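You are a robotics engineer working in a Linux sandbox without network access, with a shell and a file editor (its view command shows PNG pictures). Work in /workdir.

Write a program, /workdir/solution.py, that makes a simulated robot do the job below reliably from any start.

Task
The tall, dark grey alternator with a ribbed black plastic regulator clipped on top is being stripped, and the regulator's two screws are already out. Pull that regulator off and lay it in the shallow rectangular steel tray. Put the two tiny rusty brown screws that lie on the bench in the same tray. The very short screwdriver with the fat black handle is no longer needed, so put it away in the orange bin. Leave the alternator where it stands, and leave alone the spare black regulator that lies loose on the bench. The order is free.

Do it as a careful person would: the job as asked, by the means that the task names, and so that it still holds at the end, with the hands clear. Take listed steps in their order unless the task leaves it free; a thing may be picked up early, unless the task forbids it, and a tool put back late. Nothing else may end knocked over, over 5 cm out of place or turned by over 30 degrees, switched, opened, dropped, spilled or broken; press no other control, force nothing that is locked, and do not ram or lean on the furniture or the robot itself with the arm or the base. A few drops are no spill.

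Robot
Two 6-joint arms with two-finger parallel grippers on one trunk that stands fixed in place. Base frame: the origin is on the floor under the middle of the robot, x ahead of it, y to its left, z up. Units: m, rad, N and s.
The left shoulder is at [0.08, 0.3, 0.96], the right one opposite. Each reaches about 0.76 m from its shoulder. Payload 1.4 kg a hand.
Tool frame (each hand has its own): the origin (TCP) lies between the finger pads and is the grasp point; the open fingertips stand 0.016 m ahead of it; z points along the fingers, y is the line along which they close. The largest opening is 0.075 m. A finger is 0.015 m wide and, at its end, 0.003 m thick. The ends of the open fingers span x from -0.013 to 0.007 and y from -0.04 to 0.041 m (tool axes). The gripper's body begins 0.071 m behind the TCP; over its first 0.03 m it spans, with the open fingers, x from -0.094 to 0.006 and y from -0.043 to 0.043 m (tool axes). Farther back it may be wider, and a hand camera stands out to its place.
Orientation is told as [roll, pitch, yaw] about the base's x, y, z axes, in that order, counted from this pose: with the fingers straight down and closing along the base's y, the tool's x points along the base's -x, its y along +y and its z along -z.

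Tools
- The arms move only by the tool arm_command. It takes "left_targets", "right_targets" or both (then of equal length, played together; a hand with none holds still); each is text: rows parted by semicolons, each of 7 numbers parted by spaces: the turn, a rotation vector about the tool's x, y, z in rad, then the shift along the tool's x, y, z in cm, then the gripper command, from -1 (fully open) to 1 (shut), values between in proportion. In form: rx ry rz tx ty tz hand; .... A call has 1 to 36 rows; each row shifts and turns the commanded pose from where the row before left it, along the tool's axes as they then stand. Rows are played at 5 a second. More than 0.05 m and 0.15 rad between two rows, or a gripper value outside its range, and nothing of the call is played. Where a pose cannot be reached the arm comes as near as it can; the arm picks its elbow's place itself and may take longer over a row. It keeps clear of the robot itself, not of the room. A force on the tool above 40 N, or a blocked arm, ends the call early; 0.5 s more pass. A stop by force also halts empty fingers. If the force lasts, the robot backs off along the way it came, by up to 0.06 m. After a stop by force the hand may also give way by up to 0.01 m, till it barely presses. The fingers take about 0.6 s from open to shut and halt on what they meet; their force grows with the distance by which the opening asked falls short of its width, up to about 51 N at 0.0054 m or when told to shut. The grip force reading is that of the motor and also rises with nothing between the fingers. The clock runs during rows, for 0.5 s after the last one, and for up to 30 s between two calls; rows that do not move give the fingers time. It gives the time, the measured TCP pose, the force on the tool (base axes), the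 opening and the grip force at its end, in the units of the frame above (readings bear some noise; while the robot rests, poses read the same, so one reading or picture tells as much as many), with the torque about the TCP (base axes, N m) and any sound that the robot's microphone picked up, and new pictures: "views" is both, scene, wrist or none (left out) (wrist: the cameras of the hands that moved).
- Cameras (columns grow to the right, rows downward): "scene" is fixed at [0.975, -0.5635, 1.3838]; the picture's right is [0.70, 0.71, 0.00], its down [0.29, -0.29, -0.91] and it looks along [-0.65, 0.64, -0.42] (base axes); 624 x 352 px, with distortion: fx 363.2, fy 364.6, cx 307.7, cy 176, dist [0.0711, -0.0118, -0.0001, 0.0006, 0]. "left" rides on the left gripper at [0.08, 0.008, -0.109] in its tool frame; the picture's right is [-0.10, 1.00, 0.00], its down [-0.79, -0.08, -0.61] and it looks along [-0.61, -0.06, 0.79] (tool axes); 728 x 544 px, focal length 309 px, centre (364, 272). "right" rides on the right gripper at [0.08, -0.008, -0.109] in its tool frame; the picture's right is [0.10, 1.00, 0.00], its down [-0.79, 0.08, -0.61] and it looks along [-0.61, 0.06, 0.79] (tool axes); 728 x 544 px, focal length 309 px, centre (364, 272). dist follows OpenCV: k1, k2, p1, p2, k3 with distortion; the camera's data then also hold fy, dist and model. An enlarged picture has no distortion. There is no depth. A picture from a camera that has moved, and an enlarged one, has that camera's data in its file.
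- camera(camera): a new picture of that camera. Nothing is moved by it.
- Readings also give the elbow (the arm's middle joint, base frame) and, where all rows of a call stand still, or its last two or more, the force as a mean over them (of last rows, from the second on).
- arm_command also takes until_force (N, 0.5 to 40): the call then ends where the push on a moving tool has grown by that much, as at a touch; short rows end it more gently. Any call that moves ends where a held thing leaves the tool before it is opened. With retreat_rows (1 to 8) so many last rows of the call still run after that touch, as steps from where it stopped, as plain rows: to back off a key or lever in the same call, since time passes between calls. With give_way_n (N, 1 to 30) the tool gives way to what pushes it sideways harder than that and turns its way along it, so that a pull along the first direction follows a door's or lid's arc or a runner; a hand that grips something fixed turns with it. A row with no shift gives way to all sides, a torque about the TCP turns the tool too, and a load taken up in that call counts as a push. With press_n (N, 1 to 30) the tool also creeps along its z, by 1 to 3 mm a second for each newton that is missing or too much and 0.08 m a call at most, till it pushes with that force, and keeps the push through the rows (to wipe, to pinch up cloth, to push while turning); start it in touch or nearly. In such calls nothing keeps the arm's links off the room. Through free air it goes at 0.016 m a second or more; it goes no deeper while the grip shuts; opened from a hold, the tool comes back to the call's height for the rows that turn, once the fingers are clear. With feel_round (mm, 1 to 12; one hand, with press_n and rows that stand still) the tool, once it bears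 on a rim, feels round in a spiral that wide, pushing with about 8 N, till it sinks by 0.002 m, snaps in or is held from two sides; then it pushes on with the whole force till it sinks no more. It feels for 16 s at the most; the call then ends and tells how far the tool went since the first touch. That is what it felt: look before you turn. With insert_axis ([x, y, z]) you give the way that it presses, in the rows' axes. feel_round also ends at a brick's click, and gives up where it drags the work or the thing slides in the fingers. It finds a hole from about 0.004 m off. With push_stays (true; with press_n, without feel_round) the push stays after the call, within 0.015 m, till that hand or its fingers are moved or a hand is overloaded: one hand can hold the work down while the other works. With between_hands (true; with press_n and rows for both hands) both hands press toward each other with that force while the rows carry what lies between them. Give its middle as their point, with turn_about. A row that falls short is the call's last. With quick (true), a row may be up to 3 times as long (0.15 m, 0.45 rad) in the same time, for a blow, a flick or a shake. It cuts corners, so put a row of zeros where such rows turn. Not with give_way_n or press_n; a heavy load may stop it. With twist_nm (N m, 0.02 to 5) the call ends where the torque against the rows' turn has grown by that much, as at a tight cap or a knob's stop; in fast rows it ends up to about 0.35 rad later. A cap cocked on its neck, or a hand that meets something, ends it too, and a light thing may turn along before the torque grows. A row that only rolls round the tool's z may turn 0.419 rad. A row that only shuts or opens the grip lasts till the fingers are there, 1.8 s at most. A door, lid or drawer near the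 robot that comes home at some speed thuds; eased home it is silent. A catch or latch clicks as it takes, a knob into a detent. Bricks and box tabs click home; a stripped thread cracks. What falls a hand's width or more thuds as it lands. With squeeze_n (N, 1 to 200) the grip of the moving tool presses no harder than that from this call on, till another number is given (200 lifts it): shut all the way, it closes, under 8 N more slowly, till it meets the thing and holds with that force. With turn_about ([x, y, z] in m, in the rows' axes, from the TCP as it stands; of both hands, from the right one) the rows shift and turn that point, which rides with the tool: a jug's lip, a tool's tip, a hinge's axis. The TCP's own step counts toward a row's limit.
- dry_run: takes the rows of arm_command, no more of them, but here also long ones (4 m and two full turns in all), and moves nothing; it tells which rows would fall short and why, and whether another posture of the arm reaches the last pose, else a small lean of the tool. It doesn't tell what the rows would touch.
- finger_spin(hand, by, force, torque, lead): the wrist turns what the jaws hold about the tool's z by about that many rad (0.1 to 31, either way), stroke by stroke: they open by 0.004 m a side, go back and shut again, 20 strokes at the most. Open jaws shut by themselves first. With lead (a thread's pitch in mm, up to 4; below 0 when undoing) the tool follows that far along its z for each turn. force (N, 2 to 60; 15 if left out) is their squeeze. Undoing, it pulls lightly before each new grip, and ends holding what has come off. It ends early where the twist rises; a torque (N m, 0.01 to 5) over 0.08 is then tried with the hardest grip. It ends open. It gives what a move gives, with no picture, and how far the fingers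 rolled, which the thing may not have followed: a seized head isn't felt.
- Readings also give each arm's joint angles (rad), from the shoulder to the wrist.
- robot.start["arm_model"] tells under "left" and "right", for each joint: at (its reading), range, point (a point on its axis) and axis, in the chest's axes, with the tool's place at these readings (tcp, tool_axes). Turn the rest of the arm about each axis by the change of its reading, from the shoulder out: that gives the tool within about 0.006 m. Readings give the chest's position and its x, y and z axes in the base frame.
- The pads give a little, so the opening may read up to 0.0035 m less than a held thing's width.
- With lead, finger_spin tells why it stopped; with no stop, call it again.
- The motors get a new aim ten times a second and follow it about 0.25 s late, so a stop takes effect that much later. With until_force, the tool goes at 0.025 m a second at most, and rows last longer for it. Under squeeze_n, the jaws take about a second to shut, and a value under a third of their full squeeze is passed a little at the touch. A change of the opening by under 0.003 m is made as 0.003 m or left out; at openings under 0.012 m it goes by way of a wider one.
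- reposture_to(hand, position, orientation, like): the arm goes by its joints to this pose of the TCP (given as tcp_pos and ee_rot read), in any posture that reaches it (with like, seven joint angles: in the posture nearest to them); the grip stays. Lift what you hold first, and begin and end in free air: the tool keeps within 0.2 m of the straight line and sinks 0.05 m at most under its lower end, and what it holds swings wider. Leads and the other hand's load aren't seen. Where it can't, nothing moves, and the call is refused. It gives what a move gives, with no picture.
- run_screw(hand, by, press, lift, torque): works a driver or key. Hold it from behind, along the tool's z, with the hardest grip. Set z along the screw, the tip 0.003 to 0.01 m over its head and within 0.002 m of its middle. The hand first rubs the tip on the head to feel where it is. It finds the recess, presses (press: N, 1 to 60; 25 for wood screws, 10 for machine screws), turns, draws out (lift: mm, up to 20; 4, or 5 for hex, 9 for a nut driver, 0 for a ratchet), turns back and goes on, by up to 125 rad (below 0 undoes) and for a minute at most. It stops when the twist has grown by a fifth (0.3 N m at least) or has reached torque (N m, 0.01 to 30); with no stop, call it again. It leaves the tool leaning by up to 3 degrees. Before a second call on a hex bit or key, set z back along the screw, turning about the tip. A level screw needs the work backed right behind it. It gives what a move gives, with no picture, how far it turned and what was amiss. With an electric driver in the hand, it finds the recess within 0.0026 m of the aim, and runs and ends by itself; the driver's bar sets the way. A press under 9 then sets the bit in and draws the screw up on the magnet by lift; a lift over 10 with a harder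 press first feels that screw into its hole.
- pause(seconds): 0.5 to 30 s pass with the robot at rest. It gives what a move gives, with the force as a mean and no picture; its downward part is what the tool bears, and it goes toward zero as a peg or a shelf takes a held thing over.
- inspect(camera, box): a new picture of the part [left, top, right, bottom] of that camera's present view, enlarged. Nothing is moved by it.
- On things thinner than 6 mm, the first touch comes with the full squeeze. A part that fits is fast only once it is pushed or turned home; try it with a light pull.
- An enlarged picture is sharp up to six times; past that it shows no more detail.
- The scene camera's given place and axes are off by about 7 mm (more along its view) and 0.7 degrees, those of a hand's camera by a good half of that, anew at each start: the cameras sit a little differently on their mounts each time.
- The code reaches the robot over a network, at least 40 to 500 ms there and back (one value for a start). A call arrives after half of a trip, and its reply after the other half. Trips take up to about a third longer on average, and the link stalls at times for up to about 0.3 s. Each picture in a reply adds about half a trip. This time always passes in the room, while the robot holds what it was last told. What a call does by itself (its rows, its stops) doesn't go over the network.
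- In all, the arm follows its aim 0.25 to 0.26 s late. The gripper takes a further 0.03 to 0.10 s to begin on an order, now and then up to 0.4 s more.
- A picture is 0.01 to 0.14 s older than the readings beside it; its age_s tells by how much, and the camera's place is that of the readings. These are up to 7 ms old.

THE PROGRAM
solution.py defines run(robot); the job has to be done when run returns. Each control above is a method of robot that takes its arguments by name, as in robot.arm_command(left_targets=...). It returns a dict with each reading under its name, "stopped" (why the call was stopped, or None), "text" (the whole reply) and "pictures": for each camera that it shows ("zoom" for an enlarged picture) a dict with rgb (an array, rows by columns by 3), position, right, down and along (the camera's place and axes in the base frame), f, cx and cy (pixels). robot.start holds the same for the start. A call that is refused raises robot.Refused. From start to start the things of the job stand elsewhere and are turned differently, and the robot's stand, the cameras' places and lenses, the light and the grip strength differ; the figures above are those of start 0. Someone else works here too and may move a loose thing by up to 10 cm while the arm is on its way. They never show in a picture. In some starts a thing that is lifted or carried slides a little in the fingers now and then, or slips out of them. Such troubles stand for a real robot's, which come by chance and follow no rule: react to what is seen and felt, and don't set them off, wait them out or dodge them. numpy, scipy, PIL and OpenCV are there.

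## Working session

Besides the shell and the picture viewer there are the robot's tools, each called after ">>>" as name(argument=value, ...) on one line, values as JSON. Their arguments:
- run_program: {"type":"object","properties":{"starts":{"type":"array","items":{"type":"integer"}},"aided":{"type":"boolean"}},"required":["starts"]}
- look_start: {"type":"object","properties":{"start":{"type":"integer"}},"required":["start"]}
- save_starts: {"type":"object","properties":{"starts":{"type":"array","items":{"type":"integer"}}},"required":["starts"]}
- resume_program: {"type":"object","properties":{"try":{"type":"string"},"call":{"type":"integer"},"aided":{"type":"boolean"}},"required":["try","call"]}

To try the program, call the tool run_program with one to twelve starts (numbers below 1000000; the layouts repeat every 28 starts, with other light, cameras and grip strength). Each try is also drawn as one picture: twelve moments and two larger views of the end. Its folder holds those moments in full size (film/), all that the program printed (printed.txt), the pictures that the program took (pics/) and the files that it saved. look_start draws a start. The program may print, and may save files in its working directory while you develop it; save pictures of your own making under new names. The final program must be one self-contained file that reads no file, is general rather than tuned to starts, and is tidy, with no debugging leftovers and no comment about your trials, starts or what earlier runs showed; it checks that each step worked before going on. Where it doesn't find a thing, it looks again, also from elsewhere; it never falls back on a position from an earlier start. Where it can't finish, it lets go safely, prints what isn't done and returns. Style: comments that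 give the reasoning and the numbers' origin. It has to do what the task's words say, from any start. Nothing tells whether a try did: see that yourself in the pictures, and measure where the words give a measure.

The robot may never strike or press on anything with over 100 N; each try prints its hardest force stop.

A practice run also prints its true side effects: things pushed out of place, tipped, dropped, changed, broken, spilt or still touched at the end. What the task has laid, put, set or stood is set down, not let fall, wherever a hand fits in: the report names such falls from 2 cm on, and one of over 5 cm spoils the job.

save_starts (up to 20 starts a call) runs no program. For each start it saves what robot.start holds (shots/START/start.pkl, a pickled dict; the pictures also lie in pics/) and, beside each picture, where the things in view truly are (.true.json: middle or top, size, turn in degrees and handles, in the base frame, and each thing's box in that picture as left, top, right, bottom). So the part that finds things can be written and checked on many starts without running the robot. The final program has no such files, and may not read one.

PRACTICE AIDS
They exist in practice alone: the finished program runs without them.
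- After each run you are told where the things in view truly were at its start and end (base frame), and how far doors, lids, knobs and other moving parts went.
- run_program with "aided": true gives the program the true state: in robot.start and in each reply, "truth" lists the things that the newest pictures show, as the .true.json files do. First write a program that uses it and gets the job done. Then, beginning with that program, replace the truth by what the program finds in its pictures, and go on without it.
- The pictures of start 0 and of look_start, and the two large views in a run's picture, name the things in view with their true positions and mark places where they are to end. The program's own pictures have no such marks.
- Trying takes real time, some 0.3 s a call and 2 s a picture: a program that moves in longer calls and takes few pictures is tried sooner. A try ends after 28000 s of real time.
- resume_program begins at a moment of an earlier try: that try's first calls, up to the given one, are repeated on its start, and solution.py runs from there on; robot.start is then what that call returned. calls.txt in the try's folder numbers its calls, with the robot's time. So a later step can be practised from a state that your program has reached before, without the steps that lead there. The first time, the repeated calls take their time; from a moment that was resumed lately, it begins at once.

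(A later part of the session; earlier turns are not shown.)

```bash
cd /workdir && cat src/g_things.py
```

```text
# ---------------------------------------------------------------- finding things
# Shapes are in mm, as measured in calibrated hand pictures.

def mirrored(half):
    return list(half) + [(x, -y, z) for x, y, z in half[::-1]]


def arc(x, y, z, radius, first, last):
    return [(x + radius * np.cos(a), y + radius * np.sin(a), z)
            for a in np.linspace(first, last, 1 + int((last - first) / 15)) * DEG]


def rim(length, width, corner):
    x, y = length / 2 - corner, width / 2 - corner
    loop = mirrored(arc(x, y, 0, corner, 0, 90) + arc(-x, y, 0, corner, 90, 180))
    return loop + loop[:1]


def block(length, width, bottom, top):
    """Points all over a block about the origin."""
    ends = [(-length / 2, length / 2, -width / 2, width / 2, z) for z in (bottom, top)]
    return filled(wedge(*ends), 8) * MM


def alike(pose, other, tolerance):
    """A turn counts by how far it moves a point 50 mm from the origin."""
    swing = distance(*turned([(0.05, 0, 0)], [pose, other]))
    return max(distance(pose[:3], other[:3]), swing) < tolerance


def around(point, radius=0.16):
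    """An area that still holds a thing after someone has moved it by 10 cm."""
    return point[:2] - radius, point[:2] + radius


def showing(views, pose):
    """The nearest few views that have this place in sight."""
    spots = pose[:3] + grid((-0.03, 0, 0.03), (-0.03, 0, 0.03), (0,))
    views = [view for view in views if view.sees(spots).mean() > 0.3]
    return sorted(views, key=lambda v: distance(v.place, pose[:3]) - v.sees(spots).mean())[:5]


def colour_at(views, points):
    """The usual colour that the views show at these points."""
    seen = [sample(v.rgb, v.pixels(points))[v.sees(points) > 0.5] for v in views]
    return np.median(np.concatenate(seen + [[(128, 128, 128)]]), 0)


class Thing:
    """Something to be found. Its least rating lies between what it gets and what clutter gets."""
    posts = ()  # upright cylinders that it takes up: x, y, radius, bottom and top over the bench
    period = np.pi  # it looks the same after this turn
    chart_step, least_views = 2 * MM, 1

    def candidates(self, views, chart, room, last):
        """Poses with their ratings: a sweep over all places and yaws, then a fit of the best."""
        guesses = self.sweep(views, chart, room) + ([] if last is None else [last])
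        found = []
        for pose in guesses:
            best = showing([view for view in views if not room.hidden(view.place, pose, 0.012)], pose)
            if len(best) >= min(len(views), self.least_views):
                pose, rating = self.fit(best, pose, room)
                found.append((pose, rating - self.doubt(pose, room)))
        return found

    def doubt(self, pose, room):
        """What speaks against this pose, as so much less rating."""
        return 0

    def rated(self, views, area, room):
        """The poses in this area at which the thing may be with their ratings, the best first."""
        last, found = room.poses.get(self), []
        for pose, rating in self.candidates(views, Chart(*area, self.chart_step), room, last):
            ahead = 0 if last is None else last[3]
            pose = posed(pose, ahead + wrap(pose[3] - ahead, self.period), *pose[4:])
            # Where it was before, less proof will do.
            unmoved = last is not None and alike(pose, last, 0.012)
            if room.inland(pose) > -0.015:
                found.append((rating * (1.5 if unmoved else 1), pose))
        found.sort(key=lambda entry: -entry[0])
        log('  find', self.name, len(views), ' | '.join('%.2f %s %s' % (r, np.round(p[:3] * 1e3).astype(int), np.round(p[3:] / DEG).astype(int)) for r, p in found[:3]))
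        return found

    def find(self, views, area, room, proof=1.0):
        return [pose for rating, pose in self.rated(views, area, room)
                if rating > proof * self.least_rating]


class EdgedThing(Thing):
    """A thing that is known by its edges and by a colour."""
    least_rating = 0.15
    attitudes, yaw_step = [(0, 0, 0)], 4 * DEG  # the sweep's rise in mm, pitch and roll in degrees
    steps = posed((2 * MM, 2 * MM, 0), 2 * DEG)  # how the fit moves it

    def sweep(self, views, chart, room):
        z = room.bench + self.height
        field = functools.cache(lambda level: chart.edges(views, z + level))

        def rate(pose):
            points = placed(self.outline.points, pose)
            tx, ty, tz = turned(self.outline.tangents, pose).T
            levels = np.round((points[:, 2] - z) / 0.006) * 0.006
            weights = np.array([tx * tx - ty * ty, -2 * tx * ty])  # 0 for upright edges
            return sum(chart.correlate(field(level)[..., i], points[levels == level],
                                       weights[i, levels == level])
                       for level in set(levels[np.abs(tz) < 0.9]) for i in (0, 1))

        guesses = []
        for rise, pitch, roll in self.attitudes:
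            poses = [posed((0, 0, z + rise * MM), yaw, pitch * DEG, roll * DEG)
                     for yaw in np.arange(0, self.period, self.yaw_step)]
            guesses += [pose for pose in chart.best_poses(rate, poses, 30) if self.has_colour(
                showing(views, pose), pose)][:2 + 3 // len(self.attitudes)]
        return guesses

    def fit(self, views, pose, room):
        """The nearest pose whose edges lie on those in the pictures, and how well they do."""
        for blur in (2, 1):
            pose, rating = climb(lambda p: self.outline.match(views, p, blur), pose,
                                 self.steps * blur / 2, 3)
        # Stripes and clutter match just as well a little to the side; the thing itself does not.
        aside = [posed(point, *pose[3:]) for point in placed(grid((-7, 7), (-7, 7), (0,)) * MM, pose)]
        return pose, rating - max(0, self.outline.match(views, aside, 1).mean())


class Container(EdgedThing):
    """Known by the outer and the inner edge of its rim."""
    floor = 0.003  # over the bench

    def __init__(self, name, length, width, height, wall, corner, has_colour):
        rims = [rim(length - 2 * d, width - 2 * d, max(0, corner - d)) for d in (0, wall)]
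        self.outline = Outline([np.array(line) * MM for line in rims], 4 * MM)
        self.name, self.has_colour = name, has_colour
        self.size, self.height = np.array([length, width]) * MM, height * MM

    def way_in(self, stance):
        return raised(stance, self.height + CLEAR + DROOP)


def is_black(views, points):
    colour = colour_at(views, points)
    return colour.max() < 130 and np.ptp(colour) < 30


def is_grey(views, pose):
    colour = colour_at(views, placed(grid((-50, 0, 50), (-30, 0, 30), (0,)) * MM, pose))
    return colour.min() > 0.65 * colour.max()


def is_orange(views, pose):
    red, green, blue = colour_at(views, placed(grid((-60, 0, 60), (-30, 0, 30), (0,)) * MM, pose))
    return red > 2 * blue and green > 1.3 * blue and green > 0.3 * red


TRAY = Container("steel tray", 149, 100, 21, 2, 10, is_grey)
BIN = Container("orange bin", 166, 99, 68, 2.5, 0, is_orange)


# ---------------------------------------------------------------- the parts to be put away

class Part(Thing):
    """A thing to be picked up. It has: body, points all over it; grips, each an opening of the
    fingers and points on it that they may go round, the best grip first; widths, what a good grip
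    may read; box, where it belongs; and places, the options (cost, x, y, heading) for its middle
    in that box."""
    squeeze, sink = 200, 0  # N, here no limit; and how far the hand goes down as it shuts
    depths = (0.007, 0.003)  # the fingertips go so far past the point of the grip
    most_tip, tip_cost = 30 * DEG, 0.011  # how far from level it may be laid down; cost per rad
    blade = np.zeros((0, 3))  # points where it may or may not stick out further
    lift_speed, run_up = 0.05, 0.04

    def grasps(self, pose, opening, points, bearing):
        """Options (cost, stance) across the long axis; a loose thing lines up as the jaws shut.
        Tilted, or with their very tips, the fingers get at a thing that lies by a wall."""
        options, body, axis = [], placed(self.body, pose), turned([(1, 0, 0)], pose)[0]
        for swing, tilt in grid(np.arange(0, 360, 10), np.arange(-30, 31, 15)) * DEG:
            heading, roll = wrap(pose[3] + swing), np.sign(np.cos(swing)) * pose[5] + tilt
            askew = abs(np.arcsin(axis @ tool_axes(posed(pose, heading, 0, roll))[:, 1]))
            if abs(wrap(heading - bearing)) > 110 * DEG or askew > 41 * DEG:
                continue
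            for (point, at), lean, depth in itertools.product(
                    zip(points, placed(points, pose)), np.arange(6, 63, 6) * DEG, self.depths):
                stance = backed_off(posed(at, heading, lean, roll), -depth)
                x, y, z = ((body - stance[:3]) @ tool_axes(stance)).T
                between = (z < 0) & (0.83 * z - 0.007 < x) & (x < 0.007)  # the fingers' outline
                spare = opening / 2 - np.abs(y[between]).max(initial=0)
                if spare > 1.5 * MM:
                    options.append((0.03 * askew + 0.01 * abs(tilt) + 0.004 * abs(roll)
                                    + 0.01 * abs(lean - 30 * DEG) + 0.5 * (self.depths[0] - depth)
                                    + 0.2 * distance(point, points.mean(0)) + max(0, 0.005 - spare),
                                    stance))
        return options

    def way_in(self, stance):
        """Along the fingers, but flat ones too come from a little above."""
        along = tool_axes(posed(stance, stance[3], min(stance[4], 72 * DEG), stance[5]))[:, 2]
        return stance - posed(self.run_up * along)


class Screw(Part):
    """A 10 mm head on a short shank, known by its colour; it mostly stands on the shank."""
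    name, height, least_rating, chart_step = "screw", 0.008, 0.6, MM
    body, posts = block(10, 10, -8, 4), np.array([(0, 0, 6, 0, 16)]) * MM
    grips, widths, squeeze, box = [(0.024, None)], (0.002, 0.014), 30, TRAY
    most_tip, tip_cost, sink = 70 * DEG, 0.005, 0.005  # the fingertips sweep along the bench
    # At the tray's near end, which leaves the rest of it to the regulator.
    places = [(0.1 * abs(x + 0.047) + 0.1 * abs(abs(y) - 0.02) + 0.004 * abs(heading), x, y, heading)
              for x, y, heading in grid(np.arange(-55, -34, 4) * MM, np.arange(-28, 29, 4) * MM,
                                        np.arange(-30, 41, 10) * DEG)]

    @staticmethod
    def rustiness(colours, step):
        """1 where a chart shows a screw's colour: darker and yellower than what is round it, with
        red over green over blue by some 10 % each. Leads, bin and copper are far more vivid."""
        own = np.log(cv2.GaussianBlur(colours, (0, 0), 1.2 * MM / step) + 8)
        around = np.log(cv2.medianBlur(colours.astype(np.uint8), 2 * round(0.016 / step) + 1) + 8.0)
        red, yellow = own[..., 0] - own[..., 1], own[..., 1] - own[..., 2]
        cues = [(around - own).mean(2) / 0.25, (yellow - around[..., 1] + around[..., 2]) / 0.035,
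                (red + 0.01) / 0.03, (0.24 - red) / 0.06, (0.22 - yellow) / 0.06,
                (0.45 - np.ptp(around, axis=2)) / 0.1]
        return np.clip(cues, 0, 1).prod(0)

    def candidates(self, views, chart, room, last):
        """Screw-sized rusty spots, but for those on the other things; lying, it is half as high."""
        return [(pose, rating) for height in (self.height, self.height / 2)
                for pose, rating in self.spots(views, chart, room.bench + height)
                if not room.taken(pose[:2], but=[self])]

    def spots(self, views, chart, z):
        colours, seen = chart.colours(views, z)
        for colour, shown in zip(colours, seen):  # the black fingers are no background
            colour[~shown] = np.median(colour[shown], 0) if shown.any() else 0
        ranges = [np.linalg.norm(chart.xy - view.place[:2], axis=2) for view in views]
        seen &= np.where(seen, ranges, np.inf).argsort(0).argsort(0) < 4  # the four nearest views
        rust = sum(self.rustiness(colour, chart.step) * shown for colour, shown in zip(colours, seen))
        rust = (rust / min(len(views), 4)).astype(np.float32)
        ring = np.array(arc(0, 0, 0, 13, 0, 345)) * MM
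        rating = cv2.GaussianBlur(rust, (0, 0), 2.5 * MM / chart.step)
        rating -= 2 * chart.correlate(rust, ring, 1 / len(ring))
        return [(posed((*chart.xy[i, j], z)), rating[i, j]) for i, j in chart.peaks(rating, 10, 0.006)]

    def grasps(self, pose, opening, points, bearing):
        """From any side, and under the alternator with flat fingers. The very tips would shoot it
        off like a cherry stone."""
        angles = grid(np.arange(-90, 91, 10), np.arange(15, 90, 6), (-25, 0, 25)) * DEG
        return [(0.004 * abs(askew) + 0.006 * lean + 0.015 * abs(tilt),
                 backed_off(posed(pose, bearing + askew, lean, tilt), -0.007))
                for askew, lean, tilt in angles]


class Screwdriver(Part):
    """Known by its handle: a black rod with round ends on a paler ground. The origin is the
    handle's middle, and x points to the blade. That is hard to see, so both ends get room for it."""
    name, height, period, least_rating = "screwdriver", 0.016, 2 * np.pi, 0.35
    body = np.array([(x, y, z) for x in np.linspace(-30, 32, 11) for y, z, _ in
                     arc(0, 0, 0, np.interp(x, (20, 32), (15.5, 7)), 0, 345)[::2]]) * MM
    blade = block(118, 4, -2, 2)
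    posts = np.array([(x, 0, 14 if abs(x) < 30 else 9, 0, 34) for x in range(-54, 55, 12)]) * MM
    grips = [(0.042, grid((-10, 0, 10), (-3, 0, 3), (0,)) * MM),
             (0.020, grid((42, 45, 48), (-3, 0, 3), (0,)) * MM)]  # the blade stands off any wall
    widths, depths, most_tip, box = (0.004, 0.036), (0.011, 0.005), 90 * DEG, BIN
    places = [(0.02 * abs(x + 0.015), x, 0, 0) for x in np.arange(-20, 21, 4) * MM]
    steps = posed((3 * MM, 3 * MM, 0), 4 * DEG)
    # Points all round its silhouette: the share of the way to an end, and the outward direction.
    loop = np.array([(end, end * np.cos(a), np.sin(a)) for end in (-1, 1)
                     for a in np.linspace(-90, 90, 15) * DEG]
                    + [(share, 0, side) for side in (-1, 1) for share in np.linspace(-0.9, 0.9, 15)])

    def sweep(self, views, chart, room):
        # Inside the handle all views see black; on each side of it some view sees the ground.
        light = chart.lightest(views, room, self.height)
        inside = grid(np.arange(-26, 27, 4), (-10, -5, 0, 5, 10), (0,)) * MM
        sides = np.array_split(Outline([np.array(rim(92, 50, 24)) * MM], 3 * MM).points, 4)

        def rate(pose):
            within, *beside = (chart.correlate(light, turned(points, pose), 1 / len(points))
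                               for points in (inside, *sides))
            return np.min(beside, 0) - within

        yaws = np.arange(0, np.pi, 8 * DEG)
        return chart.best_poses(rate, grid([0], [0], [room.bench + self.height], yaws, [0], [0]), 10)

    def contrast(self, view, poses, width, room, dbg=False):
        """For each pose and point of the loop: 1 where it is far darker inside than outside, and
        whether the view shows that point."""
        axis, ray = turned([(1, 0, 0)], poses), unit(poses[:, None, :3] - view.place)
        side = unit(np.cross(axis, ray))
        share, along, across = self.loop.T[..., None]
        outward = along * np.cross(ray, side) + across * side
        # The handle is 64 mm long, with edges rounded by 8 mm, and 30 mm thick give or take 3.
        radial = outward - (outward * axis).sum(-1, keepdims=True) * axis
        radial /= np.linalg.norm(radial, axis=-1, keepdims=True) + 0.1
        points = poses[:, None, :3] + (24 * share * axis + 7.7 * radial + 8 * outward) * MM
        offsets = (1.5 * MM + width * np.array([0, 0.5, 1]).reshape(3, 1, 1, 1)) * outward
        out, inner = (sample(view.light, view.pixels(points + s * offsets)) for s in (1, -1))
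        shown = view.sees(points + offsets[2]) * view.sees(points - offsets[2]) > 0.9
        shown &= ~room.walled_off(view.place, points + offsets[1])
        if dbg: return np.tanh(2 * (out - inner)).mean(0), shown, points
        return np.tanh(2 * (out - inner)).mean(0), shown

    def match(self, views, poses, width, room):
        ratings = []
        for view in views:
            steps, shown = self.contrast(view, poses, width, room)
            # Other black things fill a part of the outline; only the handle has no weak stretch.
            weakest = np.sort(np.where(shown, steps, 1))[:, :15].mean(1)
            # A glimpse does not count in full.
            usual = (steps * shown).sum(1) / np.maximum(shown.sum(1), 40)
            ratings.append(np.minimum(usual, (usual + weakest) / 2))
        # From some sides it is hidden, or stands against other black things.
        return np.average(np.sort(ratings, 0)[::-1][:3], 0, (2, 2, 1)[:len(views)])

    def fit(self, views, pose, room):
        for width in (6 * MM, 3 * MM):
            pose, rating = climb(lambda poses: self.match(views, poses, width, room), pose,
                                 self.steps * width / (6 * MM), 2)
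        both = [pose, posed(pose, pose[3] + np.pi, -pose[4])]
        return max(both, key=lambda p: sum(self.blade_match(view, p, room) for view in views)), rating

    @staticmethod
    def blade_match(view, pose, room):
        """How plain the blade's two edges are, 6 mm apart and up to 4 mm off the handle's axis."""
        axis = turned([(1, 0, 0)], pose)[0]
        points = pose[:3] + grid(np.arange(-7, 8), np.arange(38, 51)).reshape(15, -1, 2) @ [
            unit(np.cross(axis, pose[:3] - view.place)), axis] * MM
        lines = (view.edge_match(points, axis, 1) * ~room.walled_off(view.place, points)).mean(1)
        return np.minimum(lines[:-6], lines[6:]).max()

    def doubt(self, pose, room):
        """What looked like it in the first pictures, beside itself, is a shadow or another thing."""
        first, views = room.first_poses.get(SCREWDRIVER, pose), showing(room.first_views, pose)
        if distance(first[:3], pose[:3]) < 0.03 or not views:
            return 0
        return max(0, self.match(views, pose[None], 4 * MM, room)[0])


class FallenScrewdriver(Screwdriver):
    """After a fall it may lean on a rim or stand in a gap. It is then told from the clutter by
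    being black where nothing was."""
    name, least_rating, least_views, chart_step = "fallen screwdriver", 0.4, 2, 3 * MM
    steps, run_up = posed((3 * MM, 3 * MM, 3 * MM), 8 * DEG, 8 * DEG), 0.09  # past its upper end

    def sweep(self, views, chart, room):
        guesses = super().sweep(views, chart, room)[:4]
        for point in room.newly_black(views, chart)[:4]:
            ray = unit(point - min((view.place for view in views), key=lambda eye: distance(eye, point)))
            poses = np.array([posed(point + way * ray, yaw, pitch) for way, yaw, pitch in grid(
                np.arange(-24, 25, 8) * MM, np.arange(0, 180, 18) * DEG, np.arange(-72, 91, 18) * DEG)])
            ratings = self.match(showing(views, point) or views, poses, 8 * MM, room)
            guesses += list(poses[np.argsort(-ratings)[:2]])
        return guesses

    def doubt(self, pose, room):
        """It neither floats nor sinks into the bench by more than the fit's error."""
        body = placed(self.body, pose)
        gap = min(body[:, 2].min() - room.bench, room.gap(body, but=DRIVER_FORMS))
        return super().doubt(pose, room) + max(0, abs(gap) - 0.008) / 0.03


class Regulator(EdgedThing, Part):
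    """The regulator, right way up on the bench or in the tray. The origin is on its body's top,
    where that is widest; x points to its round cap, which goes over the alternator's shaft."""
    name, height, period, least_rating = "regulator", 0.018, 2 * np.pi, 0.27
    steps = posed((2 * MM, 2 * MM, 1.5 * MM), 2 * DEG)
    posts = np.array([(x, 0, 20, 0, 30) for x in (-8, 15, 40)]) * MM
    grips = [(opening * MM, np.array([point]) * MM)  # by its body, its socket or its cap
             for opening, point in ((58, (2, 0, -5)), (34, (-22, 0, -7)), (48, (47, 0, -8)))]
    widths, box = (0.009, 0.046), TRAY
    places = [(0.1 * abs(x - 0.018) + 0.1 * abs(y) + 0.01 * abs(heading), x, y, heading)
              for x, y, heading in grid(np.arange(-22, 27, 4) * MM, np.arange(-12, 13, 6) * MM,
                                        np.arange(-10, 21, 10) * DEG)]
    edges = [mirrored([(14, 12, 0), (14, 19.3, 0), (0, 21, 0), (-15.3, 11.8, 0), (-15.3, 9.3, 0),
                       (-28, 9.3, 0)]),  # body and socket
             mirrored([(-28, 9.3, 0), (-28, 9.3, -10.5)]),  # the socket's mouth
             mirrored([(11.5, 12, 0.9), (-6.5, 12, 0.9)]),  # the ribbed plate
             arc(44.5, 0, 11.8, 14, 0, 360),  # the cap, and then two metal strips
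             *[[(18, y, 6.8), (30, y, 6.8)] for y in (-6.6, -3.8, 3.8, 6.6)]]
    body = np.r_[block(86, 19, -16, 0) + (0.015, 0, 0), block(20, 38, -16, 0) + (0.004, 0, 0),
                 block(24, 26, -16, 12) + (0.044, 0, 0),  # with its cap and its two ears
                 block(12, 60, -16, -12) + (0.024, 0, 0)]

    def __init__(self):
        self.outline = Outline([np.array(line) * MM for line in self.edges], 1.5 * MM)

    def has_colour(self, views, pose):
        return is_black(views, placed(grid((-20, -10, 44), (-5, 5), (0,)) * MM, pose))

    def doubt(self, pose, room):
        """What lay here in the first pictures already is the spare one."""
        views = showing(room.first_views, pose)
        return 1 if views and self.fit(views, pose, room)[1] > 0.6 * self.least_rating else 0


class MountedRegulator(Regulator):
    """The regulator on the alternator. It is sought at that height, where the spare cannot match."""
    name, height, least_rating, lift_speed = "regulator on the alternator", 0.141, 0.2, 0.025
    posts, doubt, grips, widths = (), Thing.doubt, Regulator.grips[:1], (0.036, 0.046)

    def has_colour(self, views, pose):
        """The alternator's body, under the cap, is about as dark."""
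        under = placed(grid((14, 44, 74), (-30, 0, 30), (-100, -70, -40)) * MM, pose)
        return super().has_colour(views, pose) and is_black(views, under)

    def grasps(self, pose, opening, points, bearing):
        """By the body's two sides, as upright as the arm's reach allows."""
        point = placed([(0.008, 0, -0.010)], pose)[0]
        return [(0.01 * lean, posed(point, wrap(pose[3] + flip), lean, np.cos(flip) * pose[5]))
                for flip, lean in grid((0, 180), np.arange(36, 72, 2)) * DEG]

    def way_in(self, stance):
        """Straight up: the shaft stands 20 mm deep in the cap, and the arm may sag by as much."""
        return raised(stance, 0.048)


class CrookedRegulator(MountedRegulator):
    """If it slips during the pull, its cap comes to lie on top of the shaft."""
    attitudes = [(5, 12, 0)]
    steps = posed((2 * MM, 2 * MM, 1.5 * MM), 2 * DEG, 3 * DEG, 3 * DEG)


class FallenRegulator(Regulator):
    """After a fall it may lean on the tray's rim or on the alternator."""
    name, height, least_rating, steps = "fallen regulator", 0.021, 0.3, CrookedRegulator.steps * 2
    attitudes = [(0, 0, 0), (0, 12, 0), (10, -8, 0), (8, 28, 0)] + [
        (rise, pitch, side * roll) for rise, roll in ((5, 22), (9, 45), (18, 45))
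        for pitch in (0, 16) for side in (1, -1)]
    yaw_step, chart_step = 8 * DEG, 3 * MM


class UpturnedRegulator(FallenRegulator):
    """Mostly it lands on its back; the origin is then on its underside."""
    edges = [mirrored([(30, 8, 0), (14, 8, 0), (14, 19, 0), (0, 21, 0), (-17, 11.8, 0)]),  # body
             mirrored([(-17, 8, -5.5), (-28, 8, -5.5)]),  # socket
             *[arc(43, 0, 2, radius, 0, 360) for radius in (10.5, 14)],  # the hollow cap
             *[arc(24, y, 1.2, radius, 0, 360) for y in (-23, 23) for radius in (3, 6.5)]]  # bushes
    body = (0, 0, -0.016) - Regulator.body * (-1, 1, 1)


class Alternator(Thing):
    """Its pose is that of the regulator on it."""
    height = MountedRegulator.height
    # Its drum, which rounds off to the pulley that it stands on; the shaft or cap; the regulator's
    # socket; a lug with its web; and four bolts' bosses.
    posts = np.array([(44.5, 0, radius, bottom, top) for radius, bottom, top in
                      ((67, 34, 148), (61, 28, 34), (54, 23, 28), (32, 0, 23), (30, 148, 156))]
                     + [(-19, 0, 13, 120, 144), (-39, -39.5, 12, 35, 59), (-22, -31, 15, 35, 59)]
                     + [(44.5 + 70 * np.cos(a), 70 * np.sin(a), 8, 44, 100)
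                        for a in np.arange(29, 360, 90) * DEG]) * MM


ALTERNATOR, SCREWS = Alternator(), (Screw(), Screw())
SCREWDRIVER, TUMBLED = DRIVER_FORMS = Screwdriver(), FallenScrewdriver()
SEATED, CROOKED = MountedRegulator(), CrookedRegulator()
REGULATOR, UPTURNED, FALLEN = LOOSE = Regulator(), UpturnedRegulator(), FallenRegulator()


def forms_of(thing):
    return next((forms for forms in (DRIVER_FORMS, LOOSE) if thing in forms), (thing,))
```

```bash
cd /workdir && cat src/h_room.py
```

```text
# ---------------------------------------------------------------- keeping clear

CLEAR = 0.012  # what the hand keeps from things: friction takes it up to 7 mm off its path
DROOP = 0.010  # and so much more than that below it
LEVERS = np.array([1, 1, 1, 0.06, 0.1, 0.1])  # a turn counts by how far it swings the hand's body


def gap_to(across, above):
    """Distance to an upright prism, from that to its footprint and the height over its top."""
    return np.hypot(np.maximum(across, 0), np.maximum(above, 0)) + np.minimum(np.maximum(across, above), 0)


def worth(room):
    """The first 5 mm of room count threefold: the hand often strays by that much."""
    return room - 2 * max(0, 0.005 - room) if room > MM else -np.inf


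def sweep_of(move):
    """The length of a move between two stances."""
    return np.linalg.norm(move * LEVERS, axis=-1)


def outside_box(points, pose, size):
    """How far points lie outside a rectangle on the bench; below 0 inside it."""
    return gap_to(*np.moveaxis(np.abs(in_frame(points, pose)[..., :2]) - np.divide(size, 2), -1, 0))


class Room:
    """The bench and the things on it that the hands have to keep clear of."""

    def __init__(self, bench_spots, views):
        self.bench = float(np.median(bench_spots[:, 2]))
        self.front = float(np.percentile(bench_spots[:, 0], 2))  # its edge, but for stray spots
        self.first_views = self.views = views  # of the first and of the latest look round
        self.first_poses, self.poses = {}, {}  # where each thing was first and last seen
        self.snags = []  # the stances that did not work
        self.posts = {}  # the upright cylinders that each takes up: x, y, radius, bottom, top

    def boxes(self):
        return [box for box in (TRAY, BIN) if box in self.poses]

    def inland(self, point):
        """How far a point is from the bench's edge; below 0 beyond it."""
        return point[0] - self.front

    def holds(self, box, part):
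        """A thing that leans on the rim is not in; a tenth of its model may seem to, by error."""
        body = placed(part.body, self.poses[part])
        return np.percentile(outside_box(body, self.poses[box], box.size), 90) < 0

    def note(self, thing, pose):
        """What lies in a container goes with it."""
        if isinstance(thing, Container) and thing in self.poses:
            for part in [p for p in self.posts if isinstance(p, Part) and self.holds(thing, p)]:
                self.note(part, moved_along(self.poses[part], self.poses[thing], pose))
        if thing is SEATED:
            self.note(ALTERNATOR, pose)
        self.clear_away(thing)
        for form in forms_of(thing):
            self.poses.pop(form, None)
        self.poses[thing], self.posts[thing] = pose, []
        for x, y, radius, bottom, top in thing.posts:
            x, y, z = placed([(x, y, 0)], pose)[0]
            self.posts[thing].append((x, y, radius, bottom, top + max(0, z - self.bench - thing.height)))

    def clear_away(self, part):
        for form in forms_of(part):
            self.posts.pop(form, None)

    def other_posts(self, but):
        return [(thing, post) for thing in self.posts if thing not in but for post in self.posts[thing]]

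    def taken(self, xy, but):
        return any(distance(xy, (x, y)) < radius + 2 * MM and bottom == 0
                   for _, (x, y, radius, bottom, _) in self.other_posts(but))

    def hidden(self, eye, point, depth):
        """Does the line of sight go so deep through the alternator, well below its top?"""
        x, y, z = (np.linspace(point[:3], eye, 50) - self.bench * UP).T
        return any((gap_to(np.hypot(x - px, y - py) - radius,
                           np.maximum(z - min(top, 0.11), bottom - z)) < -depth).any()
                   for px, py, radius, bottom, top in self.posts.get(ALTERNATOR, ()))

    def walled_off(self, eye, points):
        """Which of these points a container's wall hides from this eye."""
        hidden = np.zeros(points.shape[:-1], bool)
        for box in self.boxes():
            ends = in_frame(points, self.poses[box])
            sight = in_frame(eye, self.poses[box]) - ends
            for i, side in itertools.product((0, 1), (-1, 1)):
                share = (side * box.size[i] / 2 - ends[..., i]) / (sight[..., i] + 1e-9)
                at = ends + share[..., None] * sight
                hidden |= (0 < share) & (share < 1) & (at[..., 2] < MM) & (
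                    np.abs(at[..., 1 - i]) < box.size[1 - i] / 2 + MM)
        return hidden

    def obscured(self, eye, point):
        """0 if this eye has a free view of a point and what is round it; 1 or more if it has none."""
        patch = point[:3] + grid((-0.012, 0.012), (-0.012, 0.012), (0,))
        return self.hidden(eye, point, -0.006) + 0.6 * self.walled_off(eye, patch).mean()

    def newly_black(self, views, chart):
        """Places that were empty in the first pictures and are black in these, plainest first."""
        heights = np.arange(0.014, 0.08, 0.012)
        change = np.array([cv2.GaussianBlur(
            chart.lightest(self.first_views, self, height) - chart.lightest(views, self, height),
            (0, 0), 0.008 / chart.step) for height in heights])
        return [np.r_[chart.xy[i, j], self.bench + heights[change[:, i, j].argmax()]]
                for i, j in chart.peaks(change.max(0), 8, 0.02)]

    def gap(self, points, but=(), brush=0):
        """The least gap from the things to these points, which may brush the parts by so much."""
        height = points[:, 2] - self.bench
        gaps = [gap_to(np.hypot(points[:, 0] - x, points[:, 1] - y) - radius,
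                       np.maximum(height - top, bottom - height)) + brush * isinstance(thing, Part)
                for thing, (x, y, radius, bottom, top) in self.other_posts(but)
                if np.hypot(points[0, 0] - x, points[0, 1] - y) < 0.22 + radius]
        gaps += [gap_to(np.abs(outside_box(points, self.poses[box], box.size) + 1.5 * MM) - 1.5 * MM,
                        height - box.height) for box in self.boxes()]
        return min((gap.min() for gap in gaps), default=1)

    def clearance(self, stance, shape, *leeway):
        """The least gap from the things to a hand in this stance; shape: points from its tips."""
        points = stance[:3] + shape @ tool_axes(stance).T
        # Only the fingers go to the bench. The camera may dip below it, short of the drawer's pull.
        x, _, z = points[shape[:, 2] < -0.08].T
        return min(self.gap(points, *leeway), gap_to(self.front - 0.022 - x, z - self.bench).min())

    def choose(self, hands, options, shape, way_in, *leeway):
        """Of (cost, stance) options, one in the hands' reach with room all along the way in, or
        None, and its merit. A cost counts like so much less room."""
        best, top = None, -np.inf
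        for snag in self.snags:
            options = [(cost + 0.008 * (sweep_of(stance - snag) < 0.015), stance) for cost, stance in options]
        for cost, stance in sorted(options, key=lambda option: option[0]):
            if CLEAR - cost <= top:
                break
            merit, ends = CLEAR - cost, np.atleast_2d(way_in(stance))
            for point in (stance, *np.linspace(stance, ends, 5)[1:].reshape(-1, 6)):
                if merit > top:
                    merit = min(merit, worth(self.clearance(point, shape, *leeway)) - cost)
            if merit > top and all(hand.reaches(end) for hand in hands for end in (*ends, stance)):
                best, top = stance, merit
        log('  stance', hands[0].side, None if best is None else (np.r_[best[:3] * 1e3, best[3:] / DEG], 'room %.1f' % (self.clearance(best, shape, *leeway) * 1e3)))
        return best, top

    def bare_bench(self, chart):
        """Where the chart shows bare bench: pale, grey and without lines, such as a lead's or the
        front edge's. Dirt has no direction and does not count."""
        colours, seen = chart.colours(self.views, self.bench)
        colour = (colours * seen[..., None]).sum(0) / np.maximum(seen.sum(0), 1)[..., None]
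        colour = cv2.GaussianBlur(colour.astype(np.float32), (0, 0), 2 * MM / chart.step)
        lines = cv2.GaussianBlur(chart.edges(self.views, self.bench), (0, 0), 3 * MM / chart.step)
        pale = colour.min(2) > np.maximum(0.7 * colour.max(2), 0.4 * np.percentile(colour, 85))
        return pale & (np.linalg.norm(lines, axis=2) < 0.27)


class Route:
    """A clear way for a hand from where it is to a goal."""

    def __init__(self, room, hand, goal, shape):
        self.room, self.hand, self.shape = room, hand, shape
        self.ends, self.passage = np.array([hand.stance, goal]), 0.01
        self.gaps = [room.clearance(raised(end, -DROOP), shape) for end in self.ends]

    def usable(self, stance):
        """From a tight end the way has to lead out into the open, after a passage."""
        away = np.linalg.norm((self.ends - stance)[:, :3], axis=1)
        needed = min(CLEAR, *(self.gaps + 0.4 * np.maximum(0, away - self.passage)))
        return (stance[2] > self.ends[:, 2].min() - MM
                and self.room.clearance(raised(stance, -DROOP), self.shape) > needed - 3 * MM
                and self.hand.motor_pose(stance) is not None)

    def inland(self, stance):
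        return self.room.inland(stance[:3] + tool_axes(stance) @ self.hand.load.middle)

    def risk(self, stance):
        """A thing that slips bounces about as far as it falls. So a load is carried low, and that
        far from the bench's edge, up to the middle of the containers."""
        if self.hand.load is None:
            return 0
        height = stance[2] - self.room.bench
        return height + 2 * max(0, min(0.03 + height, 0.11) - self.inland(stance))

    def search(self):
        """A* on a lattice of 1 cm along the direct way; a load keeps over the bench if it can."""
        start, goal = self.ends
        origin, last = (0, 0, 0, 0), (1 + int(sweep_of(goal - start) / 0.01), 0, 0, 0)
        across = unit(np.cross(UP, goal[:3] - start[:3] + 1e-6))
        steps = np.array([(goal - start) / last[0], posed(0.01 * across), posed(0.01 * UP),
                          posed((0, 0, 0), 15 * DEG)])
        queue, parents = [(0, 0, origin, None)], {}
        while last not in parents:
            if not queue and self.passage < 0.08:
                self.passage *= 2
                return self.search()
            if not queue or len(parents) > 30000:
                raise Trouble(f"the {self.hand.side} hand finds no clear way")
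            _, cost, node, parent = heapq.heappop(queue)
            if node in parents:
                continue
            parents[node], stance = parent, start + node @ steps
            if node != origin and not self.usable(stance):
                continue
            cost += 1
            if self.hand.load is not None:
                cost += max(0, stance[2] - self.ends[:, 2].max(), 0.03 - 3 * self.inland(stance)) / 0.01
            for new in node + np.r_[np.eye(4, dtype=int), -np.eye(4, dtype=int)]:
                if -3 <= new[0] <= last[0] + 3 and abs(new[3]) <= 4:  # estimate tripled, for speed
                    heapq.heappush(queue, (cost + 3 * np.abs(new - last).sum(), cost, tuple(new), node))
        nodes = [last]
        while nodes[0] != origin:
            nodes.insert(0, parents[nodes[0]])
        log('  route', len(parents))
        return start + nodes @ steps

    def relax(self, way):
        """Lets the way give to the risk like a rubber band, bent no tighter than some 2 cm."""
        moves = np.r_[np.eye(6)[:4], -np.eye(6)[:4]] * 4 * MM / LEVERS
        for _, i in itertools.product(range(25), range(1, len(way) - 1)):
            def strain(stance):
                return self.risk(stance) + 60 * (sweep_of(way[[i - 1, i + 1]] - stance) ** 2).sum()

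            better = [stance for stance in way[i] + moves if strain(stance) < strain(way[i])]
            way[i] = next(filter(self.usable, sorted(better, key=strain)), way[i])

    def may_cut(self, way):
        line = np.linspace(way[0], way[-1], 2 + int(sweep_of(way[-1] - way[0]) / 0.006))
        more = np.mean(list(map(self.risk, line))) - np.mean(list(map(self.risk, way)))
        return len(way) == 2 or more < 0.015 and all(map(self.usable, line[1:-1]))

    def corners(self):
        """The stances between which the hand goes straight."""
        way, corners = self.search(), []
        if self.hand.load is not None:
            self.relax(way)
        while len(way) > 1:
            way = way[next(i for i in range(len(way) - 1, 0, -1) if self.may_cut(way[:i + 1])):]
            corners.append(way[0])
        return corners
```

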